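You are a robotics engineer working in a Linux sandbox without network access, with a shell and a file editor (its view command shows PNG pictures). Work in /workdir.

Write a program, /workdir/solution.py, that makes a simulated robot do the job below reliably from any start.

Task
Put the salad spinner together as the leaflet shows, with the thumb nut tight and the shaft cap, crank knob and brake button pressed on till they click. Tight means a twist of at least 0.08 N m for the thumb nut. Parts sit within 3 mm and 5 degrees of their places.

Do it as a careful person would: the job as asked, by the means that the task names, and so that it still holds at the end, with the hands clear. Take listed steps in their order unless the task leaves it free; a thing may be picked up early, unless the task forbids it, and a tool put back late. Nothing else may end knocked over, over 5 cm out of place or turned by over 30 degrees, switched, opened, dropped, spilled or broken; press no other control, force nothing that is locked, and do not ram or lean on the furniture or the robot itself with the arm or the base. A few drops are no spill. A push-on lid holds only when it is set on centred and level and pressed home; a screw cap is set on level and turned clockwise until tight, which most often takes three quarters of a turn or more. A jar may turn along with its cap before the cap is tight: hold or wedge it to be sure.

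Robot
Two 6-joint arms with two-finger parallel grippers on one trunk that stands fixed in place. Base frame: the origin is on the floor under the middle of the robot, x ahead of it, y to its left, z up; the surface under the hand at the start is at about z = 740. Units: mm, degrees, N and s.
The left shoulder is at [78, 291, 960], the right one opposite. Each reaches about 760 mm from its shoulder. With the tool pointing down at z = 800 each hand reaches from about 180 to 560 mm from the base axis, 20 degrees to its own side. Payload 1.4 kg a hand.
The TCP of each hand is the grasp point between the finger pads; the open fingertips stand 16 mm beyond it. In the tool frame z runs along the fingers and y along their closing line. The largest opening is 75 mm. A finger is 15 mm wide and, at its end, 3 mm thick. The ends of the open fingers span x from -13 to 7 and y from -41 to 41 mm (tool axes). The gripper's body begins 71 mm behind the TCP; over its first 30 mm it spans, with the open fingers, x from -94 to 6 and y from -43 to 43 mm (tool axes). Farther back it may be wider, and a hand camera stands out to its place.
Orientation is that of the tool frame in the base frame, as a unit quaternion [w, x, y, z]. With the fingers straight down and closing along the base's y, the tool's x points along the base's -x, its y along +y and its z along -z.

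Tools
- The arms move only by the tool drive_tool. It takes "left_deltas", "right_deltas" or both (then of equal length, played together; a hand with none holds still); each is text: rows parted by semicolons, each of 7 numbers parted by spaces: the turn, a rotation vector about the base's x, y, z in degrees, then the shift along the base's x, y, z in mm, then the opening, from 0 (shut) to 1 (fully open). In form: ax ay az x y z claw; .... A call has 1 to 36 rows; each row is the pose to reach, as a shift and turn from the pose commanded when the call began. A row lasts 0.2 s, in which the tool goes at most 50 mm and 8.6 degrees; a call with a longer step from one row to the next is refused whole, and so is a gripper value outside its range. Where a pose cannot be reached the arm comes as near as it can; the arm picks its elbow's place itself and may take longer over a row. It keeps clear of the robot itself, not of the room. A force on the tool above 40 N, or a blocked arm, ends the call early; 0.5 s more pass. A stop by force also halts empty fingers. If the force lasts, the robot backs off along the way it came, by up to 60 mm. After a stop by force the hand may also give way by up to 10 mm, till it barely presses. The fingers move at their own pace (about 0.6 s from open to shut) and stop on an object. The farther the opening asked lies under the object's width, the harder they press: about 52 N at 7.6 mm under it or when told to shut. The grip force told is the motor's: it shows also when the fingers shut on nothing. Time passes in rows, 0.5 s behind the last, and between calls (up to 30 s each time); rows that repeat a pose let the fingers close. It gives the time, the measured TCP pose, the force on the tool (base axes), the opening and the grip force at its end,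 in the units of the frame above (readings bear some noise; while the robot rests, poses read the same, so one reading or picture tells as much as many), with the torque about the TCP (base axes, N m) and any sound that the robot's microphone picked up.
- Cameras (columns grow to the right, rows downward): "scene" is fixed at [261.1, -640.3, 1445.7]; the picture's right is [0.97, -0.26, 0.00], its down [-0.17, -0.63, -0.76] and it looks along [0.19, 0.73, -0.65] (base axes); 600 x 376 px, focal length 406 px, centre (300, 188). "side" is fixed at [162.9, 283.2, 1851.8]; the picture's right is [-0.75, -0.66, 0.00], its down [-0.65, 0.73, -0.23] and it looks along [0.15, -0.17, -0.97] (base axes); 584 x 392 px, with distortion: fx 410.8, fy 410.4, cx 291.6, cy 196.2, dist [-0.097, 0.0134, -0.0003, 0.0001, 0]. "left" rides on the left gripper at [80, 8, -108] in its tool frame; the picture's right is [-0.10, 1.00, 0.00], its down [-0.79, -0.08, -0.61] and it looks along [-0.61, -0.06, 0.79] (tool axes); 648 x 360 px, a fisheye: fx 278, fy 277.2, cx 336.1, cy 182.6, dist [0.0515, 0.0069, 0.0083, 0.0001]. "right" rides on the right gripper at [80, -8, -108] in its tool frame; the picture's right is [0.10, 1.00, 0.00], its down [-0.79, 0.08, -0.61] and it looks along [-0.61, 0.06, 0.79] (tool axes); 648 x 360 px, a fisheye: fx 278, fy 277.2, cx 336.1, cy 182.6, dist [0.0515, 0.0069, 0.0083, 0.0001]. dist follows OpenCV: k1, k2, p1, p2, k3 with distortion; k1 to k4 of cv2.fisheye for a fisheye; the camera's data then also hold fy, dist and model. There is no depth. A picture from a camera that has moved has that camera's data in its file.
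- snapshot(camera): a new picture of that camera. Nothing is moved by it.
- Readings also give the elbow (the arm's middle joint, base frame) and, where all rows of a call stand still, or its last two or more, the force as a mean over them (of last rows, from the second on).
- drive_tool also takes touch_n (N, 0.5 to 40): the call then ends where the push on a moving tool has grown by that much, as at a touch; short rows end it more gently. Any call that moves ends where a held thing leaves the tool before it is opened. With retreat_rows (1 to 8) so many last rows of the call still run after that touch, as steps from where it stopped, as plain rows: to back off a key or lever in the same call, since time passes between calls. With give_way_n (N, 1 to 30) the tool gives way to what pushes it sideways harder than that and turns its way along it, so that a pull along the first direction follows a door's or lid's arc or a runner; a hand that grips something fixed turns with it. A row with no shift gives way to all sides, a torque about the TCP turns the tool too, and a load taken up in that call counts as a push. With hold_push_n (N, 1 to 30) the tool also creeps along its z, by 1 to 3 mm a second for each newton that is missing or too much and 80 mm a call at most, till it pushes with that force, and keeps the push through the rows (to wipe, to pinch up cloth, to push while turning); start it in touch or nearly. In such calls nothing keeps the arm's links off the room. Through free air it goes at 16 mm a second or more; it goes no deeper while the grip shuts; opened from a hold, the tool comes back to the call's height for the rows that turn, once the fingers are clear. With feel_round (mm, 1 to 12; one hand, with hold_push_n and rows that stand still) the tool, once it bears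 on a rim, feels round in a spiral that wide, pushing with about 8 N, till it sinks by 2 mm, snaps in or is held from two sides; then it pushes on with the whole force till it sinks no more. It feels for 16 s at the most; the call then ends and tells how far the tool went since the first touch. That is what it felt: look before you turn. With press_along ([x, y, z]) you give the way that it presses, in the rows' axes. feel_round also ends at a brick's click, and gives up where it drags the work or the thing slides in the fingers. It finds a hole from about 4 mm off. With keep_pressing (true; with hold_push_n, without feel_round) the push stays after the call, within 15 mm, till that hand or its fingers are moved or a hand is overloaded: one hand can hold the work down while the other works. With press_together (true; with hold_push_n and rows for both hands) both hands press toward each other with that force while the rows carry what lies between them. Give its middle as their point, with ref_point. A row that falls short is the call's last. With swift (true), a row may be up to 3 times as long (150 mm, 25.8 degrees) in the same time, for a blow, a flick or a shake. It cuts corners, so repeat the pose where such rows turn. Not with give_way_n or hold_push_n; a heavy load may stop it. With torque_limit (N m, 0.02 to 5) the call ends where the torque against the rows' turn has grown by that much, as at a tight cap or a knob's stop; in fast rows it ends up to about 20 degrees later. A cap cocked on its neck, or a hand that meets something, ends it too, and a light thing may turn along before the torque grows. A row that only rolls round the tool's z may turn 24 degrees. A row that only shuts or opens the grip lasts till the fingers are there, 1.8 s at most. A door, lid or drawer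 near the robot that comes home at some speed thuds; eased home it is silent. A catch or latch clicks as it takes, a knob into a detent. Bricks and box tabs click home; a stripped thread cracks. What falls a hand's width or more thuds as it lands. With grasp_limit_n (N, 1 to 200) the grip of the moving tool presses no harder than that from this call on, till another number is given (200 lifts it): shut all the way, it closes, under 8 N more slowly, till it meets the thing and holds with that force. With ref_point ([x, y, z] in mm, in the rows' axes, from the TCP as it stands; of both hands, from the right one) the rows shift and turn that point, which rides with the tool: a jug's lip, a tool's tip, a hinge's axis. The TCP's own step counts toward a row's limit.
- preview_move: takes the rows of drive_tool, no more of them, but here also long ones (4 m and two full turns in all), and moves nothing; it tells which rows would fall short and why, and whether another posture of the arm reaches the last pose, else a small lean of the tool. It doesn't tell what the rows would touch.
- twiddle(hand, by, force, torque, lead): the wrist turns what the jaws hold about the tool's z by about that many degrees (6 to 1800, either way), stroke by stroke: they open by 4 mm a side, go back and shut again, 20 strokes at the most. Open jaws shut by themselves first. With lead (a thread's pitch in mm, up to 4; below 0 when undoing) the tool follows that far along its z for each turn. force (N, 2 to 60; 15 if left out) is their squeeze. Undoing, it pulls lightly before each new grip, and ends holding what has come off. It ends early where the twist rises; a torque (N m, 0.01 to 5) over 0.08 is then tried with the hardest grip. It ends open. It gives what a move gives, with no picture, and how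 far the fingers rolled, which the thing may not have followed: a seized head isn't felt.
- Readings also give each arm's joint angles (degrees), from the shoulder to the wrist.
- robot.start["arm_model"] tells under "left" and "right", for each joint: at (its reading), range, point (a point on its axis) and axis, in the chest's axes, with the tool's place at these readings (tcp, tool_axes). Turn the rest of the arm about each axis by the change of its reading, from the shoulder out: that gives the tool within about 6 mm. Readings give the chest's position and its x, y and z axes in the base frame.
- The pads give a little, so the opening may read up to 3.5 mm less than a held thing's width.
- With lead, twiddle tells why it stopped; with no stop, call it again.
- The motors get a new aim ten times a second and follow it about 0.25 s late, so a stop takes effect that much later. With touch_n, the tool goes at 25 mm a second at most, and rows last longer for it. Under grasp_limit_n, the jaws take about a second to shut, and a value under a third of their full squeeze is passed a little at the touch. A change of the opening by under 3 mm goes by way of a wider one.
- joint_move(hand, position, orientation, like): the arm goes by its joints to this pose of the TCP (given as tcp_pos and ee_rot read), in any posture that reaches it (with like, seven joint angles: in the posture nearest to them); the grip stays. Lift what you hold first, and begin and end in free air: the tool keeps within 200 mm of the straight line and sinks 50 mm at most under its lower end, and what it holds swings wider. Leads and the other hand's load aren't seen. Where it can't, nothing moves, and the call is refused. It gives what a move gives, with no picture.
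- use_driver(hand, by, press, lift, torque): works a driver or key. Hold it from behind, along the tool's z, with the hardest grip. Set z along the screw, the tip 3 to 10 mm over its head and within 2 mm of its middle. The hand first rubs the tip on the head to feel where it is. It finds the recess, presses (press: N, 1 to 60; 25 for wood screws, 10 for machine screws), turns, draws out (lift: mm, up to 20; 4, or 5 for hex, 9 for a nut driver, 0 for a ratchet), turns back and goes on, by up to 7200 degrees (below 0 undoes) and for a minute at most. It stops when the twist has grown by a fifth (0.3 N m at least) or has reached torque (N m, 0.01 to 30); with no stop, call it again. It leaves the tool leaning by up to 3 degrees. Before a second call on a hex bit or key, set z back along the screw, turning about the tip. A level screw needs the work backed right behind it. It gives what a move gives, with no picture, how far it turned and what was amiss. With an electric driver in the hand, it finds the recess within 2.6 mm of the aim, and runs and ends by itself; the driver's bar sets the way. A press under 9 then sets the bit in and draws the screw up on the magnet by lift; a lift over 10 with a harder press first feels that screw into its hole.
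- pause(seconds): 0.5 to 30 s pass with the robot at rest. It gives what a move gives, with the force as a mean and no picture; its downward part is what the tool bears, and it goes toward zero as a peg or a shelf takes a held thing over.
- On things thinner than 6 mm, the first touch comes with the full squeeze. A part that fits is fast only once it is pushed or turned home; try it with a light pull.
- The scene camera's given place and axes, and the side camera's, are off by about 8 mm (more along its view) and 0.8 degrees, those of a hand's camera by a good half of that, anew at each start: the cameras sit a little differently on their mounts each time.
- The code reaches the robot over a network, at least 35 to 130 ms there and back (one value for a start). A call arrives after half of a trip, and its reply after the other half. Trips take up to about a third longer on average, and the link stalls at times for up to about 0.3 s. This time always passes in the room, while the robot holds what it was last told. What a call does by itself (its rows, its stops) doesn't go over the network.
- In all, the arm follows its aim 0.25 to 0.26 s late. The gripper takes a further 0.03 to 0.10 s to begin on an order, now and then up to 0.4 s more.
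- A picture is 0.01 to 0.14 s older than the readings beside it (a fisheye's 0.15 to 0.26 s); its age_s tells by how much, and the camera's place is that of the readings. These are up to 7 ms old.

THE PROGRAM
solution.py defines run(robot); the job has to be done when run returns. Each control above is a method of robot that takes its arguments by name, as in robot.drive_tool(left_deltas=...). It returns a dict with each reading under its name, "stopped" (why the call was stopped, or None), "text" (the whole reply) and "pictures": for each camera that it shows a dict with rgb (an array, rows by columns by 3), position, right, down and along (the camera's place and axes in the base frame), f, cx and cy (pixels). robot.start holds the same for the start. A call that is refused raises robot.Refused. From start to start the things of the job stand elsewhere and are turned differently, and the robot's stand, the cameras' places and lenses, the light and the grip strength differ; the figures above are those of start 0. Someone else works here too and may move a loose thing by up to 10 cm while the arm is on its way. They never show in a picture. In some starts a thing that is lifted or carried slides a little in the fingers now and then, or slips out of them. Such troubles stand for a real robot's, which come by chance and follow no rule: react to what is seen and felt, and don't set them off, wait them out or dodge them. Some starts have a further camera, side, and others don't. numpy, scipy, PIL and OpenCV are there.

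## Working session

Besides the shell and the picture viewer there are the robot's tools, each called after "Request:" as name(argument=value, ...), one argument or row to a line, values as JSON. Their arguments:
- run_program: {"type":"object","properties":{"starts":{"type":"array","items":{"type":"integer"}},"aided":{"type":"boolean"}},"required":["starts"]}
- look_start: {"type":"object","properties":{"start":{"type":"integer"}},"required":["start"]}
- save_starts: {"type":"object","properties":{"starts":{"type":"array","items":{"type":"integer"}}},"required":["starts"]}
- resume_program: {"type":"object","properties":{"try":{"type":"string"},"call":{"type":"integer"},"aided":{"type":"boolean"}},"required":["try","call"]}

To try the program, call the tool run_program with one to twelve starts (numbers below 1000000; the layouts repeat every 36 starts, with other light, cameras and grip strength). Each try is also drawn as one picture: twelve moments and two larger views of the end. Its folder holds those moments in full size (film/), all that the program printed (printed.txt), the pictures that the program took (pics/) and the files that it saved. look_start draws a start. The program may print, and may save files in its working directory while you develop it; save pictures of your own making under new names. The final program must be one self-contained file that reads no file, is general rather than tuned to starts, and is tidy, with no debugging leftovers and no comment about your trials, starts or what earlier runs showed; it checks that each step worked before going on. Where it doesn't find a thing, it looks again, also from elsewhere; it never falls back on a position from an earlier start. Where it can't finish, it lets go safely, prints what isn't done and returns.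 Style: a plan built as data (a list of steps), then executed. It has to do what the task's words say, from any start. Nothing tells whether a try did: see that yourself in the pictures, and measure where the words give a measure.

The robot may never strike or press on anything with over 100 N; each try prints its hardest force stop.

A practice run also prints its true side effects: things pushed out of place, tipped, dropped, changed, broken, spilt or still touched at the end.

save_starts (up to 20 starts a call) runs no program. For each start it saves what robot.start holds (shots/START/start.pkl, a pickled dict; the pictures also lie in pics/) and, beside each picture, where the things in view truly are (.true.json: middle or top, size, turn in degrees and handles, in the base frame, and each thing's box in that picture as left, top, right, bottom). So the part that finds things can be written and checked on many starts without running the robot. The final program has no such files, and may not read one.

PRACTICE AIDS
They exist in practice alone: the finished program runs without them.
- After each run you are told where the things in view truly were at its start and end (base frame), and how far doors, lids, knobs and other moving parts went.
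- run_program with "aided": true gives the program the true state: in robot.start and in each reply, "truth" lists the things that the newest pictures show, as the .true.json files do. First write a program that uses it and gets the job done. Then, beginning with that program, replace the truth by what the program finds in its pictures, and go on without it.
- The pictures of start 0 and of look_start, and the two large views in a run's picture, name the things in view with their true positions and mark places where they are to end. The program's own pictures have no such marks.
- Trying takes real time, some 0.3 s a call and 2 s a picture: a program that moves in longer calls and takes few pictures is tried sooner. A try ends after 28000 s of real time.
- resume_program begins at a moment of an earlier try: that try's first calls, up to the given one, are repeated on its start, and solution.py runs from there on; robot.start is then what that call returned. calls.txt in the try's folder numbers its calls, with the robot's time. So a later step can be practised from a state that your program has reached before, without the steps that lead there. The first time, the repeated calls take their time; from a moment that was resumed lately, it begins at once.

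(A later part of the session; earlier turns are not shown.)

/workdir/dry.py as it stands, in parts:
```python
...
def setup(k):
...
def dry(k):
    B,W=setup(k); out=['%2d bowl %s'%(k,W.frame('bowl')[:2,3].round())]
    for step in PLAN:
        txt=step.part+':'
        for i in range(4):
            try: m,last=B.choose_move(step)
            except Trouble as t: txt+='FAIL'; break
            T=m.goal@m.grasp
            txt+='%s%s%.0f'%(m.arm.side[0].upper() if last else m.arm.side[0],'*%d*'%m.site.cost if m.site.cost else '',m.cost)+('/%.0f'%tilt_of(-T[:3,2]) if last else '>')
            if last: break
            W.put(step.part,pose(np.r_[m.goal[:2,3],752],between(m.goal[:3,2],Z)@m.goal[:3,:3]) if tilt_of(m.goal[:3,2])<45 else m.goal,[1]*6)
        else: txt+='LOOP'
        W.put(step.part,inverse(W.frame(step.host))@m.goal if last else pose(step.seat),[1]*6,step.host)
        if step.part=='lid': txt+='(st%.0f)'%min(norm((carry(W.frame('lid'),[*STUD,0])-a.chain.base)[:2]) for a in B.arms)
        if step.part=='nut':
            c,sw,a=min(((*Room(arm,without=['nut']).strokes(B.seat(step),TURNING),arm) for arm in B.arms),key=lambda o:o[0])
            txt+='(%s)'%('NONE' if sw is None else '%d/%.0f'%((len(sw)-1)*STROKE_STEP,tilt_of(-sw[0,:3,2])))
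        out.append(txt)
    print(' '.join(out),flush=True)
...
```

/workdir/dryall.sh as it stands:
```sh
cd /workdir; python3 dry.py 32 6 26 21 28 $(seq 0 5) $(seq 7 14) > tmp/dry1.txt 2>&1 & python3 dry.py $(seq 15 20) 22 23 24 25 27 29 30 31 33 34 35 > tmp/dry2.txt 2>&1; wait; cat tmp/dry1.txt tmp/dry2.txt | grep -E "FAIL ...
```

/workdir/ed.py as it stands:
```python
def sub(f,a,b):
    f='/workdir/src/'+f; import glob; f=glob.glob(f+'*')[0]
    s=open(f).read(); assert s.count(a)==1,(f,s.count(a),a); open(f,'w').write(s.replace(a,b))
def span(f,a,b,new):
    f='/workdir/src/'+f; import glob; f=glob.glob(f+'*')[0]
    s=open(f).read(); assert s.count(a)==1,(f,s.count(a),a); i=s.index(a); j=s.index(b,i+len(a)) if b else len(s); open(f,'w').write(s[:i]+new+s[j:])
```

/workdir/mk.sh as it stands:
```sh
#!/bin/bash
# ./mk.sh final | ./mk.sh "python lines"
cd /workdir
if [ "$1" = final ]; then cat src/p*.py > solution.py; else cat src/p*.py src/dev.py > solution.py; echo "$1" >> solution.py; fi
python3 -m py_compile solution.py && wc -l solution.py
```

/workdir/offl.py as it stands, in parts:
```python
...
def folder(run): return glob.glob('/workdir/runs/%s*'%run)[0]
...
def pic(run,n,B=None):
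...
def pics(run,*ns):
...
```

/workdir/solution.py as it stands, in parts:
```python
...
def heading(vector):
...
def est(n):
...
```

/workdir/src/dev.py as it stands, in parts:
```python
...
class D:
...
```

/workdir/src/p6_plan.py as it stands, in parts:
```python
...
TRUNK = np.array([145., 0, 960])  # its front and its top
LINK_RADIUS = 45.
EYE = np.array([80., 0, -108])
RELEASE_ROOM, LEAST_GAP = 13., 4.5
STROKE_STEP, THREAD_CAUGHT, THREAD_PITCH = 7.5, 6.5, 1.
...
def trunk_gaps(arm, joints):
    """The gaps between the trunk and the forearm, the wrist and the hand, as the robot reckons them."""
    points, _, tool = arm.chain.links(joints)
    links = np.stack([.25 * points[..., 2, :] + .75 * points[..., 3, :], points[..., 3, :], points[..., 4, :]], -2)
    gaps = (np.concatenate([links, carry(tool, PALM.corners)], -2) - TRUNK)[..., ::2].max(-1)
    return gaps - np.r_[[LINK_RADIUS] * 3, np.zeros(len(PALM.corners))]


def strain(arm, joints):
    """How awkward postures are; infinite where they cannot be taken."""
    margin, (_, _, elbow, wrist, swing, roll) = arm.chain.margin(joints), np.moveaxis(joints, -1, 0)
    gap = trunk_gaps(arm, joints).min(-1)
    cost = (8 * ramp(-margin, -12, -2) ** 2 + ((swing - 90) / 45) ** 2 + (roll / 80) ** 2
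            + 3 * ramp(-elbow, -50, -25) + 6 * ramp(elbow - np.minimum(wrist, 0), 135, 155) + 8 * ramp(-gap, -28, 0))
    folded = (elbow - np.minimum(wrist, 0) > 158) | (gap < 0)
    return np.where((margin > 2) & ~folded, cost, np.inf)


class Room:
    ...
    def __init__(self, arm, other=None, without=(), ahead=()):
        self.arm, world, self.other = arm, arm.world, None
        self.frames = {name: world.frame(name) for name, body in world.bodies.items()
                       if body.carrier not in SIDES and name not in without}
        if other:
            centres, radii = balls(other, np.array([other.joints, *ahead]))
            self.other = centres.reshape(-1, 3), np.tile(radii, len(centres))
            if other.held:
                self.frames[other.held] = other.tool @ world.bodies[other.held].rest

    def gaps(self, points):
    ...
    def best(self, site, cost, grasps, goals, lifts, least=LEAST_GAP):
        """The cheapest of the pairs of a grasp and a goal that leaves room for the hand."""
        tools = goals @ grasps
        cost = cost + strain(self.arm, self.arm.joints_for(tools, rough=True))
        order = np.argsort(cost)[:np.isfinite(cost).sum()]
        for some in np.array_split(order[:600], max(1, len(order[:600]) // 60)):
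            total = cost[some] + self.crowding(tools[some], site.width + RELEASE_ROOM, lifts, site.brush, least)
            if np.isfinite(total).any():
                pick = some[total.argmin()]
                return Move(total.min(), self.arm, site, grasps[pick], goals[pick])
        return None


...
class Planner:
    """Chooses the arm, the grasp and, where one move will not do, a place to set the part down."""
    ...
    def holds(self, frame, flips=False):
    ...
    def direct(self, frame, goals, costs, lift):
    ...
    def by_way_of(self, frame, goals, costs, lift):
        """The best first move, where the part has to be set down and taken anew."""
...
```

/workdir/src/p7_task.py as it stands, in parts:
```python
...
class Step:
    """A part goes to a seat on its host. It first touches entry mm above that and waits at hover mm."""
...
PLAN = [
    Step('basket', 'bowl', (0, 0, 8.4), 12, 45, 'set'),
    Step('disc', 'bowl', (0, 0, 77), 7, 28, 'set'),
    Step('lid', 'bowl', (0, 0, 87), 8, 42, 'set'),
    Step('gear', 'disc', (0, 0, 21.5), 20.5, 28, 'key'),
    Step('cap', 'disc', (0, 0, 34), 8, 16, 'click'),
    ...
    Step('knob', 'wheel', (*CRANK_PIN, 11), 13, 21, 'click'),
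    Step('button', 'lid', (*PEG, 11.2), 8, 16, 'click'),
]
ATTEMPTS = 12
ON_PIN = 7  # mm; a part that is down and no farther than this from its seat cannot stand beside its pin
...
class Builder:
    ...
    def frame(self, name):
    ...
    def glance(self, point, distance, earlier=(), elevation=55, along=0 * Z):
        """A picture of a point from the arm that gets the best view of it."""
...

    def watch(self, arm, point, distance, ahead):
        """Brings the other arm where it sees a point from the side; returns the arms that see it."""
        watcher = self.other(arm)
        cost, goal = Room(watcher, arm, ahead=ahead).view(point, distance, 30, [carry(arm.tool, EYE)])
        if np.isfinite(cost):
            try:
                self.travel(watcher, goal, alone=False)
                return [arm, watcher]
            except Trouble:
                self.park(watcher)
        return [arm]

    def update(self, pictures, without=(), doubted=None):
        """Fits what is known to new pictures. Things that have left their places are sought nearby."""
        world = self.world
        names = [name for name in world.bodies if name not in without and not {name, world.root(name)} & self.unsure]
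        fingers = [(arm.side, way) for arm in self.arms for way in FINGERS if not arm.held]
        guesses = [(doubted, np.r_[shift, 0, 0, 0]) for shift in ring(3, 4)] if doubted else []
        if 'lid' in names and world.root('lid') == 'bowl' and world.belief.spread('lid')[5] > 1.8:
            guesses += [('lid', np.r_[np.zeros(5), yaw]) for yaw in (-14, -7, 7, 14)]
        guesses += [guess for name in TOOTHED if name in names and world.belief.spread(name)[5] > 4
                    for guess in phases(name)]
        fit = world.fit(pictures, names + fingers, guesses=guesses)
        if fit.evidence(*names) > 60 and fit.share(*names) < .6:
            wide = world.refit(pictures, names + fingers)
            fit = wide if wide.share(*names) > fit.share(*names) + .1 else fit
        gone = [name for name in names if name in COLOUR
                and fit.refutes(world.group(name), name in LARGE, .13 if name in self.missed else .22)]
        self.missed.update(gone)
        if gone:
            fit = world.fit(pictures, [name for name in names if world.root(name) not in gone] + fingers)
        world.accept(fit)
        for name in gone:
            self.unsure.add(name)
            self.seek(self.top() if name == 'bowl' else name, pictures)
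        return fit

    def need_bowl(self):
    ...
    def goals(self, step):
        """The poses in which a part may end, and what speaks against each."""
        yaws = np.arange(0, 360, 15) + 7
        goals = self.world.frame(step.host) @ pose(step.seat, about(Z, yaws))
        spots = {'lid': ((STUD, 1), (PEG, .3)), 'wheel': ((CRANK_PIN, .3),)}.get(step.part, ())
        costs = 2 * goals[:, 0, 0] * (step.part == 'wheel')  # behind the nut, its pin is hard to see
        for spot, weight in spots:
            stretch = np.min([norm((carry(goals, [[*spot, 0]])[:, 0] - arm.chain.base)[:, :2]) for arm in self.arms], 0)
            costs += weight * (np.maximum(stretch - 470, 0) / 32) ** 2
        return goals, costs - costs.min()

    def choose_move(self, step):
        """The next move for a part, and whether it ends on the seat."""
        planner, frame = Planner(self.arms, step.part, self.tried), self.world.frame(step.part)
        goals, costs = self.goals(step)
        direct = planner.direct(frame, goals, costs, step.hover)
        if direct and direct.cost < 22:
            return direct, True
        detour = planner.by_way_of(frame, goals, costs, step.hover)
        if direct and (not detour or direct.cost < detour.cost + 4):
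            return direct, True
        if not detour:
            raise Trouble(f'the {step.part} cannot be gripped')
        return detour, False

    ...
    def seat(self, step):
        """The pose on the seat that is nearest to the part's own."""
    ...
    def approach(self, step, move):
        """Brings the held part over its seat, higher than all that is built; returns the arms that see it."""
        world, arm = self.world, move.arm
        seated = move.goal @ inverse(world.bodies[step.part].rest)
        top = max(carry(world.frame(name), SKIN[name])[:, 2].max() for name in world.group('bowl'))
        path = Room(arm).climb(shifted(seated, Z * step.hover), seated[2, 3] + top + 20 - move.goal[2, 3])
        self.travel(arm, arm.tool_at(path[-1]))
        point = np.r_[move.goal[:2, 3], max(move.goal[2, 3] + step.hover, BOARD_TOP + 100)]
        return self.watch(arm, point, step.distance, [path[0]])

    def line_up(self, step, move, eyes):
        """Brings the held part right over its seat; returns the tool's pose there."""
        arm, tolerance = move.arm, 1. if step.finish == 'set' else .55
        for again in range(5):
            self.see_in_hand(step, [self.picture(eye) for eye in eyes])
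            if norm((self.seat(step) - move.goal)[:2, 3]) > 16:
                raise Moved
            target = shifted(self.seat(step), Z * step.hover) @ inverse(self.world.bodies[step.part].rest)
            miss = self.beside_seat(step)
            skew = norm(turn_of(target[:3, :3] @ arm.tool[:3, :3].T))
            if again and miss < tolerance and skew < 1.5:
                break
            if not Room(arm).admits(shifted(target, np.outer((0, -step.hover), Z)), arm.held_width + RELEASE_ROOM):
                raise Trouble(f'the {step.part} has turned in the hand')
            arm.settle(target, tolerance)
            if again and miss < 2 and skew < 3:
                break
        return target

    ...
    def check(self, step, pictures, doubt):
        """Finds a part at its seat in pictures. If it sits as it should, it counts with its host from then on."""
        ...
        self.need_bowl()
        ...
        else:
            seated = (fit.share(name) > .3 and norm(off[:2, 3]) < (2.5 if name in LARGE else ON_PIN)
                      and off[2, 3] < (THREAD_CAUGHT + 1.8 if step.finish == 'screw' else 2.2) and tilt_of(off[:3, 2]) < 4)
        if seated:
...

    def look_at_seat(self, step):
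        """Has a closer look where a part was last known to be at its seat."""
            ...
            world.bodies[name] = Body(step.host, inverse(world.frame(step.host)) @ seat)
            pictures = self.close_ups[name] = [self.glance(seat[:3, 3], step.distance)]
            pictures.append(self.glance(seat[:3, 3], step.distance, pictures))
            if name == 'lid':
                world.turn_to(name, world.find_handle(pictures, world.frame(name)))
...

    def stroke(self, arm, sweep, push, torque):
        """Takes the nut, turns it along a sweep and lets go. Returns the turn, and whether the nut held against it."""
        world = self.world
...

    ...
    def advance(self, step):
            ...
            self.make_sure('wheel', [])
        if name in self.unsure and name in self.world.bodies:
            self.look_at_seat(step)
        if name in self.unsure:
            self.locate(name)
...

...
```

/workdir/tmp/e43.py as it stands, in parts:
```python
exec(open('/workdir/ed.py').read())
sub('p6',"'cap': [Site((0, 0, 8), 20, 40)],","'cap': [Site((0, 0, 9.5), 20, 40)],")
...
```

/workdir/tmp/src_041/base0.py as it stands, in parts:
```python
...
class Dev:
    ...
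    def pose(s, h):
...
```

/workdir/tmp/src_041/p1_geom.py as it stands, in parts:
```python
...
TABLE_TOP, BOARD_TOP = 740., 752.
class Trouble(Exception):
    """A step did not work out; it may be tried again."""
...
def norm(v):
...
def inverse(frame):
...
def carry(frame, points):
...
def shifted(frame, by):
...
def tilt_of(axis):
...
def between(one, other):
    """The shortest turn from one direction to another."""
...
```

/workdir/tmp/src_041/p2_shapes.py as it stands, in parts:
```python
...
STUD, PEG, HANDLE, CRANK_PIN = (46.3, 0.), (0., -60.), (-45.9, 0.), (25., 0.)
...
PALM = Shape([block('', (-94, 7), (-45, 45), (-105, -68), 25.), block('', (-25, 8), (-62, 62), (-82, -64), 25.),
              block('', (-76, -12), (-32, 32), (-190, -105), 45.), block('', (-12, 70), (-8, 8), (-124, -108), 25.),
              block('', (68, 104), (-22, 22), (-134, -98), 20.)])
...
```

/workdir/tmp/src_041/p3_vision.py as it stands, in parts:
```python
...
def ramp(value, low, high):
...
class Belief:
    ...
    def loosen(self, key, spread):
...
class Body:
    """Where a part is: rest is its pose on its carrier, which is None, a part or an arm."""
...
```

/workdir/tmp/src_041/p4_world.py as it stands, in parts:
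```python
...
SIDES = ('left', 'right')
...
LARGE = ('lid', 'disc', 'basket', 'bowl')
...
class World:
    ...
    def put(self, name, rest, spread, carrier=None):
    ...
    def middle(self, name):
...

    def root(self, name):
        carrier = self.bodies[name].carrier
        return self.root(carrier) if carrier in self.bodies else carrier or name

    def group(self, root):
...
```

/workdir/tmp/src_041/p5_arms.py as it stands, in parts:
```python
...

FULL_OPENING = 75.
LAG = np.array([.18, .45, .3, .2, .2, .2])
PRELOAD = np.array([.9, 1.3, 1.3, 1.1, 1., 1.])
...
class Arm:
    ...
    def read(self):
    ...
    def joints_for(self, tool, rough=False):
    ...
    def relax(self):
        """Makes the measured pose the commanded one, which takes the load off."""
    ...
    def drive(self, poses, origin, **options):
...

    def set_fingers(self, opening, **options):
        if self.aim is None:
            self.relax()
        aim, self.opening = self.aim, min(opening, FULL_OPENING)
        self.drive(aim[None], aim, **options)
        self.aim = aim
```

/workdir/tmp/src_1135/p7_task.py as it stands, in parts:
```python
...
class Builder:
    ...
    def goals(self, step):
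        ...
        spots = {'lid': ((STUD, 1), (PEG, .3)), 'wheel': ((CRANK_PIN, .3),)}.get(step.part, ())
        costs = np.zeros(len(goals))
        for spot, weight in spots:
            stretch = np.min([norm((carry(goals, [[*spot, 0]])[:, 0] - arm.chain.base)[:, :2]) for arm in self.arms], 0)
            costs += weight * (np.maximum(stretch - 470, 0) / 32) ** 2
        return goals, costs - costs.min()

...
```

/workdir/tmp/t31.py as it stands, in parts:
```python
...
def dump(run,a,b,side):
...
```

```bash
cd /workdir; cat > tmp/e42.py <<'E'
exec(open('/workdir/ed.py').read())
# world: chain of hosts
sub('p4','''    def root(self, name):
        carrier = self.bodies[name].carrier
        return self.root(carrier) if carrier in self.bodies else carrier or name
''','''    def hosts(self, name):
        """A thing, what carries it, what carries that, and so on."""
        carrier = self.bodies[name].carrier if name in self.bodies else None
        return [name, *self.hosts(carrier)] if carrier else [name]

    def root(self, name):
        return self.hosts(name)[-1]
''')
# wedged fingers
sub('p5','''    def set_fingers(self, opening, **options):
        if self.aim is None:
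            self.relax()
        aim, self.opening = self.aim, min(opening, FULL_OPENING)
        self.drive(aim[None], aim, **options)
        self.aim = aim
''','''    def set_fingers(self, opening, **options):
        """Opens or shuts the fingers. Where they jam between other things as they open, they go half the way back."""
        if self.aim is None:
            self.relax()
        aim, before, self.opening = self.aim, self.width, min(opening, FULL_OPENING)
        self.drive(aim[None], aim, **options)
        if self.width < self.opening - 1.5:
            self.opening = (before + PAD_GIVE + self.width) / 2
            self.drive(aim[None], aim)
        self.aim = aim
''')
sub('p5','FULL_OPENING = 75.\n','FULL_OPENING, PAD_GIVE = 75., 1.2\n')
# planner
sub('p6',"if body.carrier not in SIDES and name not in without}","if world.root(name) not in SIDES and name not in without}")
sub('p6',"        self.frames = {name: world.frame(name) for name, body in world.bodies.items()\n","        self.frames = {name: world.frame(name) for name in world.bodies\n")
sub('p6',"LINK_RADIUS = 45.\n","PALM_HULL = PALM.corners * [1.04, 1, 1] - 20 * X * (PALM.corners[:, :1] < -90)  # what the robot keeps off its trunk\nLINK_RADIUS = 45.\n")
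sub('p6',"carry(tool, PALM.corners)], -2)","carry(tool, PALM_HULL)], -2)")
sub('p6',"np.zeros(len(PALM.corners))]","np.zeros(len(PALM_HULL))]")
sub('p6','''        cost = cost + strain(self.arm, self.arm.joints_for(tools, rough=True))
        order = np.argsort(cost)[:np.isfinite(cost).sum()]
        for some''','''        elbow = self.arm.joints_for(shifted(tools, Z * lifts[-1]), rough=True)[:, 2]
        cost = cost + strain(self.arm, self.arm.joints_for(tools, rough=True)) + 3 * ramp(-elbow, -40, -24)
        order = np.argsort(cost)[:np.isfinite(cost).sum()]
        for some''')
# task
sub('p7',"    Step('button', 'lid', (*PEG, 11.2), 8, 16, 'click'),\n","    Step('button', 'lid', (*PEG, 11.2), 8, 16, 'click'),\n    Step('lid', 'bowl', (0, 0, 87), 8, 42, 'review'),\n")
sub('p7',"names = [name for name in world.bodies if name not in without and not {name, world.root(name)} & self.unsure]",
 "names = [name for name in world.bodies if {*without, *self.unsure}.isdisjoint(world.hosts(name))]")
sub('p7','''        costs = 2 * goals[:, 0, 0] * (step.part == 'wheel')  # behind the nut, its pin is hard to see
''','''        costs = np.zeros(len(goals))
        if step.part == 'wheel':  # behind the nut its pin is hard to see, and beside the cap hard to get at
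            costs += 2 * goals[:, 0, 0] + 12 * ramp(-goals[:, :3, 0] @ self.world.frame('lid')[:3, 0], .25, .8)
''')
sub('p7','''        if direct and direct.cost < 22:
''','''        if direct and (direct.cost < 22 or step.finish == 'review'):
''')
sub('p7','''        detour = planner.by_way_of(frame, goals, costs, step.hover)
''','''        detour = step.finish != 'review' and planner.by_way_of(frame, goals, costs, step.hover)
''')
sub('p7',"direct.cost < 22 or step.finish == 'review'):","direct.cost < 22):")
sub('p7',"        if direct and (direct.cost < 22):","        if direct and direct.cost < 22:")
sub('p7',"step.distance, [path[0]])","step.distance, [path[0], arm.joints_for(shifted(seated, -15 * Z))])")
sub('p7',"1. if step.finish == 'set' else .55","1. if step.part in LARGE else .55")
sub('p7',"norm(off[:2, 3]) < (2.5 if name in LARGE else ON_PIN)\n                      and off[2, 3] < (THREAD_CAUGHT + 1.8 if step.finish == 'screw' else 2.2) and tilt_of(off[:3, 2]) < 4)",
 "norm(off[:2, 3]) < ON_PIN and tilt_of(off[:3, 2]) < 4\n                      and off[2, 3] < (THREAD_CAUGHT + 1.8 if step.finish == 'screw' else 2.2))")
sub('p7','''            pictures = self.close_ups[name] = [self.glance(seat[:3, 3], step.distance)]
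            pictures.append(self.glance(seat[:3, 3], step.distance, pictures))
''','''            pictures = self.close_ups[name] = self.look_twice(seat[:3, 3], step.distance)
''')
sub('p7','''    def watch(self, arm, point, distance, ahead):
''','''    def look_twice(self, point, distance, elevation=55):
        first = self.glance(point, distance, [], elevation)
        return [first, self.glance(point, distance, [first], elevation)]

    def watch(self, arm, point, distance, ahead):
''')
sub('p7','''    def stroke(self, arm, sweep, push, torque):
''','''    def review(self, step):
        """Looks whether the lid still lies in the rim. If not, it is a loose part again, and the disc hangs from it."""
        world = self.world
        pictures = self.look_twice(world.middle('lid'), step.distance, 35)
        self.update(pictures)
        self.need_bowl()
        bowl = world.frame('bowl')
        world.bodies['disc'] = Body('lid', inverse(world.frame('lid')) @ world.frame('disc'))
        world.put('bowl', pose([*bowl[:2, 3], BOARD_TOP], between(bowl[:3, 2], Z) @ bowl[:3, :3]), [1, 1, .1, .1, .1, 0])
        self.unsure.add('lid')
        self.check(step, pictures, 3)
        if self.carrier('lid') is None:
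            world.belief.loosen('bowl', [6, 6, 0, 0, 0, 0])
            raise Trouble('it has left the rim')

    def stroke(self, arm, sweep, push, torque):
''')
sub('p7','''        if name in self.unsure and name in self.world.bodies:
            self.look_at_seat(step)
''','''        if step.finish == 'review' and self.carrier(name) == step.host and name not in self.unsure:
            self.review(step)
        if name in self.unsure and name in self.world.bodies:
            self.look_at_seat(step)
''')
E
python3 tmp/e42.py; grep -n "self.unsure\b" src/p7*.py | head -50; sed -i 's/for step in PLAN:/for step in PLAN[:9]:/' dry.py; time bash dryall.sh | cut -c1-260
```

```text
61:        self.unsure, self.close_ups, self.tried, self.decoys = set(SMALL), {}, [], []
115:        self.unsure |= {name for name, least in zip(LARGE, (.72, .72, .55, .55)) if fit.share(name) < least}
151:        names = [name for name in world.bodies if {*without, *self.unsure}.isdisjoint(world.hosts(name))]
169:            self.unsure.add(name)
174:        if 'bowl' in self.unsure:
193:            self.unsure.add(root)
202:        self.unsure.add(name)
219:                    self.unsure.discard(name)
229:        while world.root(name) not in self.unsure and not self.tell_ends(name, pictures) and len(pictures) < 5:
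318:        if name not in self.unsure and name in SMALL:
320:        if {name, 'bowl'} & self.unsure:
322:        if share < .35 or name in self.unsure or norm(turn_of(world.frame(name)[:3, :3] @ planned[:3, :3].T)) > 20:
323:            self.unsure.add(name)
335:        self.unsure.add(name)
345:        self.unsure.discard(name)
353:        self.unsure.add(name)
508:            self.unsure.discard(name)
515:                self.unsure.discard(name)
536:        self.unsure.add('lid')
552:            self.unsure.add('nut')
592:                    self.unsure.add(name)
596:            arm.circle(shifted(sweep, nut if 'bowl' in self.unsure else world.frame(name)[:3, 3]), door)
610:                self.unsure.add(name)
613:                if 'bowl' in self.unsure:
632:        if 'bowl' in self.unsure:
636:        if step.finish == 'review' and self.carrier(name) == step.host and name not in self.unsure:
638:        if name in self.unsure and name in self.world.bodies:
640:        if name in self.unsure:
662:                if self.carrier(step.part) == step.host and step.part not in self.unsure:
32 bowl [642.  62.] basket:L3/42 disc:L5/42 lid:R*4*35/51(st662) gear:L7/42 cap:L4/42 wheel:L10/51 nut:r*14*30>L6/51(60/51) knob:R6/51 button:R16/42
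26 bowl [642. 112.] basket:L2/37 disc:L3/37 lid:r22>L11/47(st597) gear:L6/37 cap:L5/37 wheel:r19>L14/37 nut:R13/51(105/51) knob:L5/42 button:L5/31
21 bowl [592. 112.] basket:L1/24 disc:L3/31 lid:r18>L10/47(st540) gear:L5/31 cap:L2/31 wheel:L5/24 nut:R5/42(135/51) knob:R*6*12/47 button:L2/16
28 bowl [592.  12.] basket:L2/37 disc:L5/37 lid:R16/47(st600) gear:L6/37 cap:L4/37 wheel:R5/37 nut:l10>R3/37(105/51) knob:R2/31 button:l90>l9>L3/31
 1 bowl [542. 112.] basket:L0/16 disc:L2/16 lid:R*14*23/42(st471) gear:L4/16 cap:L3/37 wheel:L4/8 nut:L3/37(180/16) knob:L1/24 button:r6>L2/24
 2 bowl [492.  12.] basket:L0/16 disc:L2/16 lid:R5/31(st512) gear:L4/24 cap:R3/24 wheel:L4/31 nut:r84>r10>R2/24(135/31) knob:R1/16 button:L13/8
 3 bowl [492.  12.] basket:L0/16 disc:L2/24 lid:R5/31(st512) gear:l86>l13>R4/24 cap:L3/24 wheel:L12/42 nut:R2/24(135/31) knob:R3/16 button:L2/8
 7 bowl [492.  12.] basket:L0/16 disc:L2/24 lid:R5/24(st476) gear:L4/24 cap:R2/24 wheel:R3/24 nut:r12>L1/16(180/16) knob:R2/16 button:R4/37
 9 bowl [492.  12.] basket:L0/16 disc:L2/16 lid:R4/31(st474) gear:R4/24 cap:r*14*18>R2/24 wheel:L9/8 nut:L2/31(180/16) knob:L1/16 button:L2/16
11 bowl [542. 112.] basket:L0/16 disc:L2/16 lid:R13/42(st562) gear:L4/24 cap:r*14*38>L2/24 wheel:L8/31 nut:L3/31(120/51) knob:L*6*10/47 button:L2/16
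12 bowl [442. 112.] basket:L0/8 disc:L2/8 lid:R3/24(st470) gear:L4/8 cap:R3/31 wheel:L6/0 nut:l*14*24>L1/16(195/8) knob:R5/37 button:L3/0
13 bowl [442.  12.] basket:L0/8 disc:L2/8 lid:R2/16(st432) gear:l*14*105>l13>L3/16 cap:R1/16 wheel:R4/16 nut:R3/16(195/8) knob:L2/24 button:L4/37
16 bowl [492. 112.] basket:L0/8 disc:L2/8 lid:L6/47(st474) gear:L4/16 cap:l*14*18>L1/16 wheel:R4/31 nut:L7/24(180/16) knob:R2/24 button:L2/8
19 bowl [492. -38.] basket:L1/24 disc:L2/24 lid:R6/24(st480) gear:R3/16 cap:R1/16 wheel:R3/16 nut:R2/16(165/16) knob:R1/16 button:r11>L2/24
20 bowl [542.  12.] basket:L1/24 disc:L3/31 lid:R9/47(st545) gear:R4/31 cap:L17/24 wheel:R5/24 nut:r92>r15>R2/24(120/42) knob:R2/24 button:L2/16
22 bowl [442. 162.] basket:L0/8 disc:L2/8 lid:L3/16(st418) gear:l*14*33>L4/16 cap:R3/37 wheel:L6/0 nut:L1/8(195/0) knob:L2/31 button:FAIL
25 bowl [492.  12.] basket:L0/16 disc:L4/16 lid:R5/31(st512) gear:R16/51 cap:l87>l10>L2/24 wheel:R10/16 nut:L2/31(135/31) knob:R1/16 button:L2/8
30 bowl [442. -38.] basket:L0/16 disc:L3/16 lid:R2/16(st468) gear:R3/8 cap:r*14*25>R1/8 wheel:R2/8 nut:R1/8(195/8) knob:L4/37 button:R2/0
31 bowl [542.  12.] basket:L1/24 disc:L3/31 lid:R7/37(st515) gear:L5/31 cap:L2/31 wheel:R8/31 nut:r*14*41>L2/24(135/37) knob:R4/37 button:R5/42
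33 bowl [492.  12.] basket:L0/16 disc:L2/16 lid:R5/31(st512) gear:l13>R4/24 cap:L2/24 wheel:R4/16 nut:R12/10(135/31) knob:L3/42 button:R8/16
real	2m27.267s
user	4m37.384s
sys	0m3.625s
```

```bash
cd /workdir; python3 - <<'E'
exec(open('/workdir/ed.py').read())
sub('p6',"PALM.corners * [1.04, 1, 1] - 20 * X *","PALM.corners - 22 * X *")
E
bash dryall.sh >/dev/null; python3 - <<'E'
import re
def rd(*fs):
    d={}
    for f in fs:
        for l in open('/workdir/tmp/'+f):
            if 'bowl [' in l: d[int(l.split()[0])]=dict(re.findall(r'(\w+):(\S+)',l))
    return d
a=rd('dry1_old.txt','dry2_old.txt'); b=rd('dry1.txt','dry2.txt')
for k in sorted(b):
    ch=[]
    for n in b[k]:
        f=lambda s:(s.count('>'),max(map(int,re.findall(r'[LRlr*](\d+)[/>]',s)),default=999))
        x,y=f(a[k][n]),f(b[k][n])
        if x[0]!=y[0] or abs(x[1]-y[1])>3 or ('*' in a[k][n])!=('*' in b[k][n]): ch.append('%s: %s -> %s'%(n,a[k][n],b[k][n]))
    if ch: print(k,' | '.join(ch))
E
```

```text
0 wheel: L3/16 -> L7/10
2 button: L7/8 -> L13/8
3 gear: r26>R4/24 -> l85>l13>R4/24
6 wheel: R11/47 -> R15/47
9 cap: r11>R2/24 -> r*14*18>R2/24
11 knob: L5/47 -> L*6*10/47
21 knob: R7/47 -> R*6*12/47
22 button: l*14*33>L2/16 -> FAIL
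24 gear: L5/16 -> L10/24
25 gear: R11/47 -> R16/51
26 wheel: R14/51 -> r19>L14/37 | knob: L*6*12/47 -> L5/42
29 wheel: L5/24 -> R9/20
30 cap: L15/16 -> r*14*24>R1/8
32 knob: R10/51 -> R6/51
```

```bash
cd /workdir; cat > tmp/t46.py <<'E'
exec(open('/workdir/dry.py').read().split("if __name__")[0])
np.set_printoptions(precision=0,suppress=True,linewidth=220)
for k,name in ((22,'button'),(3,'gear'),(9,'cap'),(30,'cap')):
  B,W=setup(k); print(k,name,W.middle(name),tilt_of(W.frame(name)[:3,2]))
  for ext in (0,12,22):
    PALM_HULL=PALM.corners-ext*X*(PALM.corners[:,:1]<-90)
    P=Planner(B.arms,name,[]); fr=W.frame(name); out=[]
    for room,site,cost,grasps,pitches in P.holds(fr,True):
        j=room.arm.joints_for(fr@grasps[0]); out.append((round(cost[0]),room.arm.side,site.tip[0],len(cost),j,trunk_gaps(room.arm,j).min().round()))
    print('  ',ext,*sorted(out,key=lambda o:o[0])[:3],sep='\n      ')
for run in ('040_start94','031_start58'):
  print(run,[l[:200] for l in open(folder(run)+'/log.txt') if 'move button' in l or 'located button' in l])
E
python3 tmp/t46.py
```

```text
22 button [215. 183. 747.] 0.0
  
      0
      (30, 'left', 3, 1, array([  23.,   14.,  150.,   25.,   61., -106.]), np.float64(8.0))
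  
      12
      (31, 'left', 3, 1, array([  23.,   14.,  150.,   25.,   61., -106.]), np.float64(1.0))
  
      22
3 gear [269. 115. 755.] 89.99999999999999
  
      0
      (4, 'left', 1.5, 2, array([ 38.,  30., 120.,  33.,  94.,  38.]), np.float64(20.0))
      (4, 'right', 1.5, 4, array([58., 55., 73., 48., 87., 58.]), np.float64(20.0))
      (15, 'left', -2.5, 4, array([32., 47., 99., 56., 82., 32.]), np.float64(66.0))
  
      12
      (4, 'left', 1.5, 2, array([ 38.,  30., 120.,  33.,  94.,  38.]), np.float64(20.0))
      (4, 'right', 1.5, 4, array([58., 55., 73., 48., 87., 58.]), np.float64(20.0))
      (15, 'left', -2.5, 4, array([32., 47., 99., 56., 82., 32.]), np.float64(66.0))
  
      22
      (4, 'left', 1.5, 2, array([ 38.,  30., 120.,  33.,  94.,  38.]), np.float64(20.0))
      (4, 'right', 1.5, 3, array([58., 55., 73., 48., 87., 58.]), np.float64(20.0))
      (15, 'left', -2.5, 4, array([32., 47., 99., 56., 82., 32.]), np.float64(66.0))
9 cap [270.  79. 748.] 8.537736462515939e-07
  
      0
      (9, 'right', 1.5, 1, array([  70.,   46.,   94.,   38.,   97., -101.]), np.float64(9.0))
      (16, 'left', -2.5, 5, array([42., 46., 97., 51., 86., 17.]), np.float64(48.0))
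      (16, 'left', 3, 7, array([ 40.,  39., 108.,  40.,  86.,  31.]), np.float64(37.0))
  
      12
      (16, 'left', -2.5, 5, array([42., 46., 97., 51., 86., 17.]), np.float64(48.0))
      (16, 'left', 3, 7, array([ 40.,  39., 108.,  40.,  86.,  31.]), np.float64(37.0))
      (16, 'right', -2.5, 5, array([53., 67., 56., 68., 79., 46.]), np.float64(49.0))
  
      22
      (16, 'left', -2.5, 5, array([42., 46., 97., 51., 86., 17.]), np.float64(48.0))
      (16, 'left', 3, 7, array([ 40.,  39., 108.,  40.,  86.,  31.]), np.float64(37.0))
      (16, 'right', -2.5, 5, array([53., 67., 56., 68., 79., 46.]), np.float64(49.0))
30 cap [ 218. -136.  748.] 0.0
  
      0
      (15, 'left', 1.5, 1, array([  67.,   59.,   66.,   63.,   69., -110.]), np.float64(12.0))
      (22, 'right', -2.5, 2, array([ 47.,  35., 119.,  41.,  91.,  -2.]), np.float64(8.0))
      (24, 'left', 3, 3, array([ 67.,  49.,  84.,  36.,  70., -62.]), np.float64(0.0))
  
      12
      (18, 'left', 1.5, 1, array([  67.,   59.,   66.,   63.,   69., -110.]), np.float64(1.0))
      (22, 'right', -2.5, 2, array([ 47.,  35., 119.,  41.,  91.,  -2.]), np.float64(8.0))
      (23, 'left', 3, 2, array([ 65.,  48.,  89.,  30.,  63., -63.]), np.float64(3.0))
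  
      22
      (22, 'left', 3, 1, array([ 62.,  47.,  94.,  24.,  55., -64.]), np.float64(9.0))
      (22, 'right', -2.5, 2, array([ 47.,  35., 119.,  41.,  91.,  -2.]), np.float64(8.0))
      (28, 'right', 3, 1, array([ 34.,  15., 147.,  19.,  60., -90.]), np.float64(0.0))
040_start94 ['[480 1781s] located button E[213.1 183.7 747.9] y0 t0.2 \n', '[480 1784s] move button left relay cost 23.06 site (0, 0, 8.5) pick [ 41.  25. 134.  31.  92. -19.] pitch 7 goal [266.  67. 755.] [ 46.  35. 109.  39.  89.  -2.] pitch 0 tilt 8 yaw 12\n', '[487 1810s] move button left relay cost 26.62 site (0, 0, 8.5) pick [ 24.  31. 128.  38.  83.  23.] pitch 15 goal [266.  67. 755.] [47. 44. 96. 54. 90. -2.] pitch 10 tilt 5 yaw -48\n', '[505 1857s] located button E[265.2  70.8 759.4] y0 t0.1 \n', '[505 1858s] move button left last cost 1.55 site (0, 0, 9) pick [ 46.  29. 119.  27.  90.   1.] pitch 8 goal [382. 173. 851.] [20. 26. 98. 52. 90.  2.] pitch 8 tilt 0 yaw 27\n']
031_start58 ['[464 1517s] located button E[213.1 182.4 748. ] y0 t0.4 T[215, 183, 747] y68 t0\n', '[464 1520s] move button left relay cost 24.27 site (0, 0, 8.5) pick [ 41.  26. 134.  32.  92. -20.] pitch 8 goal [266.  66. 755.] [ 47.  35. 109.  39.  89.  -2.] pitch 0 tilt 8 yaw 12\n', '[470 1536s] move button left relay cost 27.85 site (0, 0, 8.5) pick [ 24.  31. 128.  39.  83.  23.] pitch 16 goal [266.  66. 755.] [47. 44. 96. 54. 90. -2.] pitch 10 tilt 5 yaw -49\n', '[490 1577s] located button E[265.6  68.9 759.3] y-0 t0.0 T[267, 69, 759] y22 t0\n', '[490 1577s] move button left last cost 3.25 site (0, 0, 7.5) pick [ 46.  25. 128.  16.  86. -14.] pitch 16 goal [387. 182. 851.] [ 19.  19. 108.  41.  91.   4.] pitch 16 tilt 0 yaw 46\n']
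```

```bash
cd /workdir; python3 - <<'E'
exec(open('/workdir/ed.py').read())
sub('p6',"PALM_HULL = PALM.corners - 22 * X * (PALM.corners[:, :1] < -90)  # what the robot keeps off its trunk\n","")
sub('p6',"carry(tool, PALM_HULL)], -2)","carry(tool, PALM.corners)], -2)")
sub('p6',"np.zeros(len(PALM_HULL))]","np.zeros(len(PALM.corners))]")
sub('p6',"    gap = trunk_gaps(arm, joints).min(-1)\n","    gaps = trunk_gaps(arm, joints)\n    gap, heel = gaps.min(-1), gaps[..., 3:][..., PALM.corners[:, 0] < -90].min(-1)  # the robot gives the heel more room\n")
sub('p6',"""            + 3 * ramp(-elbow, -50, -25) + 6 * ramp(elbow - np.minimum(wrist, 0), 135, 155) + 8 * ramp(-gap, -28, 0))
""","""            + 3 * ramp(-elbow, -50, -25) + 6 * ramp(elbow - np.minimum(wrist, 0), 135, 155)
            + 8 * ramp(-gap, -28, 0) + 20 * ramp(-heel, -30, -18))
""")
E
cat > tmp/t46.py <<'E'
exec(open('/workdir/offl.py').read())
np.set_printoptions(precision=0,suppress=True,linewidth=220)
for run,n in (('040_start94',480),('031_start58',464),('041_start110',530)):
    B,p=pic(run,n); W=B.world
    B2,_=pic(run,[int(f[-20:].split('/p')[-1][:4]) for f in sorted(glob.glob(folder(run)+'/p0*.pkl')) if int(f.split('/p')[-1][:4])>n][0]); B=B2; W=B.world; D.B=B
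    name='button'; print(run,W.middle(name),W.frame('board')[:3,3])
    P=Planner(B.arms,name,[]); fr=W.frame(name); out=[]
    for room,site,cost,grasps,pitches in P.holds(fr,True):
        j=room.arm.joints_for(fr@grasps[0]); out.append((round(cost[0]),room.arm.side,site.tip[0],len(cost),j,trunk_gaps(room.arm,j).min().round()))
    print(*sorted(out,key=lambda o:o[0])[:5],sep='\n')
    try:
        m,last=B.choose_move(PLAN[8]); print('->',m.cost,last,m.arm.side,m.arm.joints_for(fr@m.grasp))
    except Trouble as t: print(t)
E
python3 tmp/t46.py; sed -n '/checkpoint button/,/took button/p' runs/040_start94/log.txt | grep -v "update\|search" | cut -c1-200; grep -n "def finger" -A16 src/p2*.py
```

```text
040_start94 [213. 184. 748.] [396. 162. 752.]
(22, 'left', -2.5, 4, array([ 24.,  31., 129.,  38.,  83.,  24.]), np.float64(4.0))
(48, 'left', 3, 3, array([ 28.,  12., 151.,  22.,  67., -93.]), np.float64(7.0))
-> 23.062370940428956 False left [ 41.  25. 134.  31.  92. -19.]
031_start58 [213. 182. 748.] [396. 161. 752.]
(21, 'left', -2.5, 4, array([ 25.,  31., 128.,  39.,  83.,  24.]), np.float64(6.0))
(49, 'left', 3, 4, array([ 34.,  12., 150.,  21.,  74., -86.]), np.float64(1.0))
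-> 22.53390053833678 False left [ 41.  26. 134.  32.  92. -20.]
041_start110 [266. -17. 748.] [447.  12. 752.]
(15, 'left', -2.5, 5, array([47., 54., 81., 56., 79., 46.]), np.float64(49.0))
(15, 'right', -2.5, 5, array([46., 49., 92., 49., 81., 39.]), np.float64(38.0))
(16, 'right', 3, 5, array([47., 44., 98., 42., 86., 41.]), np.float64(27.0))
(29, 'left', 1.5, 3, array([ 67.,  38., 110.,  32.,  98., -98.]), np.float64(6.0))
(31, 'left', 1.5, 2, array([ 67.,  39., 110.,  32.,  98., -98.]), np.float64(6.0))
-> 12.555920671282756 True left [ 54.  40. 102.  34.  96.  54.]
[471 1747s] == checkpoint button call 471
[480 1781s]   choose button 0.73 lead 0.30
[480 1781s]   hole button 2 2.21 axis [-0.  0.  1.]
[480 1781s] located button E[213.1 183.7 747.9] y0 t0.2 
[480 1784s] move button left relay cost 23.06 site (0, 0, 8.5) pick [ 41.  25. 134.  31.  92. -19.] pitch 7 goal [266.  67. 755.] [ 46.  35. 109.  39.  89.  -2.] pitch 0 tilt 8 yaw 12
[483 1797s]   hole button 3 2.92 axis [-0.  0.  1.]
[485 1803s]   settled [-0.7  0.1 -0.7] trim [ 0.03 -0.01 -0.24  0.07 -0.06 -0.1 ]
[487 1808s] TROUBLE the hand does not get to the button
[487 1810s] move button left relay cost 26.62 site (0, 0, 8.5) pick [ 24.  31. 128.  38.  83.  23.] pitch 15 goal [266.  67. 755.] [47. 44. 96. 54. 90. -2.] pitch 10 tilt 5 yaw -48
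[491 1821s]   hole button 3 2.90 axis [-0.  0.  1.]
[494 1829s]   settled [-0.6  0.3 -0.6] trim [-0.02 -0.37 -0.2  -0.    0.03 -0.03]
[496 1833s]   fingers 0 24.70 tool [215.2 183.8 762.1]
[497 1835s] took button E[217.8 183.  781.3] y-0 t0.9  w 24.70
176:def finger(side):
177-    outline = [(6.27, 0, 15), (-5.4, 0, 15), (6.27, 2.72, 15), (-5.4, 2.72, 15),
178-               (6.27, 0, -11), (-27.6, 0, -11), (6.27, 7.3, -11), (-20, 7.3, -11)]
179-    root = outline[4:] + [(6.27, 0, -71), (-79, 0, -71), (6.27, 24, -52), (6.27, 24, -71), (-60, 20, -71), (-64, 18, -42)]
180-    return Shape([prism('black', np.multiply(outline, (1, side, 1)), 2.5),
181-                  prism('', np.multiply(root, (1, side, 1)), 50.)])
182-
183-
184-FINGERS = {1: finger(1), -1: finger(-1)}
185-PALM = Shape([block('', (-94, 7), (-45, 45), (-105, -68), 25.), block('', (-25, 8), (-62, 62), (-82, -64), 25.),
186-              block('', (-76, -12), (-32, 32), (-190, -105), 45.), block('', (-12, 70), (-8, 8), (-124, -108), 25.),
187-              block('', (68, 104), (-22, 22), (-134, -98), 20.)])
188-
189-# The room that each thing takes up. The table and the leaflet behind it go with the board.
190-BULK = {
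191-    'board': SHAPES['board'].solids + [
192-        block('', (TABLE_FRONT, 900), (-900, 900), (-50, -12), 5e3),
```

```bash
cd /workdir; cat > tmp/t40.py <<'E'
exec(open('/workdir/tmp/t31.py').read().split("if __name__")[0])
dump('041_start124',168,170,'left');dump('041_start124',175,177,'left');dump('041_start124',183,185,'left')
dump('040_start94',485,487,'left');dump('040_start94',494,496,'left')
B,P=pics('041_start124',166); W=B.world
for n in W.bodies: print(n,W.middle(n))
E
ls runs/041_start124/p01[67]*; python3 tmp/t40.py 2>&1 | cut -c1-250
```

```text
runs/041_start124/p0161_left.pkl
runs/041_start124/p0163_left.pkl
runs/041_start124/p0166_left.pkl
runs/041_start124/p0173_left.pkl
168 drive_tool 348.1 [268.5 248.6 778.8] [ 18.   19.    0.  134.8  28.9  91.5 -14.7] [0.0, -0.3, -0.4] 33.1 9 -0.012 -0.326 0.059 1.518 -0.895 1.853 0.440 {} None
169 drive_tool 349.2 [269.5 249.5 764.9] [ 17.8  21.7   0.  135.5  25.3  91.7 -14.9] [-2.2, -1.1, 8.0] 33.2 3 -0.016 0.002 -0.036 0.334 1.633 -19.677 0.440 {} None
170 drive_tool 350.4 [272.5 248.4 787.7] [ 18.   17.3   0.  134.   30.7  91.8 -14.9] [0.2, 0.2, -0.9] 33.0 3 -0.332 -1.415 0.005 6.203 -1.985 30.995 0.440 {} None
175 drive_tool 360.4 [273.1 252.5 776.9] [ 10.1  20.7   0.  133.   29.7  88.9   7.7] [-0.6, 0.3, 0.2] 33.0 9 -0.041 -0.225 0.026 2.056 -0.331 1.113 0.440 {} None
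176 drive_tool 361.6 [274.8 253.5 762.9] [ 10.   23.5   0.  133.5  26.1  88.9   7.1] [0.4, 0.1, 6.1] 33.0 3 -0.057 -0.013 -0.467 -0.250 0.071 -19.804 0.440 {} None
177 drive_tool 362.7 [277.4 253.7 786. ] [ 10.   19.1   0.  132.1  31.5  89.    6.8] [0.2, 0.0, -1.0] 33.0 3 -0.098 -0.875 -0.168 6.670 -0.412 29.568 0.440 {} None
183 drive_tool 374.7 [269.2 255.7 775.7] [  4.9  25.3   0.  128.9  35.3  85.3  17. ] [-0.6, -0.2, -0.1] 33.0 9 -0.033 -0.134 -0.041 0.873 0.227 0.163 0.440 {} None
184 drive_tool 375.9 [269.  254.9 760.9] [  4.8  28.4   0.  129.1  32.3  84.8  16.3] [0.1, 1.5, 3.3] 32.9 3 -0.504 0.014 -0.390 -0.464 -1.076 -19.613 0.440 {} None
185 drive_tool 377.0 [269.4 254.9 760.4] [  4.8  28.4   0.  129.3  32.   84.8  16.3] [0.6, 0.3, 4.3] 18.8 1 0.000 0.000 0.000 0.000 0.000 0.000 0.000 {'grasp_limit_n': np.int64(40)} None
485 drive_tool 1037.7 [215.1 193.3 781.5] [ 40.5  21.5   0.  133.6  36.   91.7 -19.5] [0.6, 0.0, 1.2] 39.3 9 -0.180 -0.081 -0.113 1.063 -1.173 0.396 0.520 {} None
486 drive_tool 1038.8 [216.1 192.7 770.9] [ 40.6  23.6   0.  134.   33.4  91.9 -19.3] [-0.6, 0.0, 10.6] 39.5 3 0.001 -0.011 0.022 -0.092 0.243 -19.658 0.520 {} None
487 drive_tool 1040.2 [219.3 189.3 791.4] [ 40.7  20.    0.  132.2  38.4  91.9 -19.2] [-0.7, 0.3, -1.1] 39.7 4 -0.570 -0.885 0.075 4.594 -4.443 32.106 0.520 {} None
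494 drive_tool 1056.2 [215.2 189.5 783.1] [ 24.   27.5   0.  128.   42.4  83.   23.2] [1.5, 0.2, -1.2] 39.7 9 -0.045 -0.219 -0.100 0.754 -0.355 0.435 0.520 {} None
495 drive_tool 1057.3 [216.5 188.9 764.7] [ 24.1  30.9   0.  128.4  38.2  83.   23.3] [-0.1, 0.1, 0.0] 39.7 3 -0.011 -0.038 -0.030 -0.077 0.017 -19.458 0.520 {} None
496 drive_tool 1059.0 [216.2 189.  764.5] [ 24.1  30.9   0.  128.6  38.1  83.1  23.7] [-0.4, -1.5, 0.4] 24.7 1 0.000 0.000 0.000 0.000 0.000 0.000 0.000 {'grasp_limit_n': np.int64(40)} None
lid [490.5 107.5 860.3]
disc [491.9 107.6 850.4]
basket [491.5 108.  799. ]
bowl [491.2 107.7 799.9]
board [446.1 108.6 765. ]
wheel [333.  -26.2 764.3]
gear [491.7 107.5 856.9]
cap [270.6 252.1 748.3]
nut [ 255.8 -185.8  747.8]
knob [272.2  33.  767.4]
button [350.9 336.6 759.5]
```

```bash
cd /workdir; ./mk.sh "RESUME=('041_start134','button'); MAXT=8; MAXREAL=2400"; python3 -c "import ast;ast.parse(open('solution.py').read())"; grep -n "^548\|^ *548" runs/041_start134/calls.txt | cut -c1-150; cat > tmp/t47.py <<'E'
exec(open('/workdir/offl.py').read())
# offline: review on the last two pictures, then plan the reseat
for run,ns in (('041_start134',(667,668)),('039_start92',(958,960)),('041_start124',(518,519)),('041_start129',(730,731))):
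    B,P=pics(run,*ns); W=B.world; B.unsure=set(); B.look_twice=lambda *a:P; step=PLAN[-1]
    try: B.review(step); print(run,'fine',est('lid'))
    except Trouble as t:
        print(run,t,est('lid'),est('disc'),est('cap'),B.unsure)
        try:
            m,last=B.choose_move(step); print(m.cost,last,m.arm.side,m.site.point,m.arm.joints_for(W.frame('lid')@m.grasp),m.arm.joints_for(m.goal@m.grasp),heading(m.goal[:3,0]))
        except Trouble as t: print(t)
E
python3 tmp/t47.py; (bash dryall.sh > tmp/dryall.txt 2>&1 &)
```

```text
2443 solution.py
548:548 1236.0 s snapshot
041_start134 it has left the rim lid E[634.3 112.1 865.7] y-156 t1.4  disc E[638.  111.2 855.1] y-38 t0.8  cap E[637.1 111.4 876. ] y-46 t0.9  set()
the lid cannot be gripped
039_start92 it has left the rim lid E[566.7 -33.6 863.1] y-126 t4.0  disc E[567.8 -33.3 852.9] y-27 t3.9  cap E[568.1 -34.4 873.3] y-50 t4.1  {'nut'}
5.20309946227277 True left (-45.9, 0.0, 20) [28.7 56.6 50.7 33.3 88.7 -3.6] [27.1 53.4 59.4 25.4 84.1 -4.1] -128.0115501378517
041_start124 fine lid E[489.1 106.  860.3] y-122 t0.0 
041_start129 fine lid E[595.1 108.  860.2] y-36 t0.0 
```

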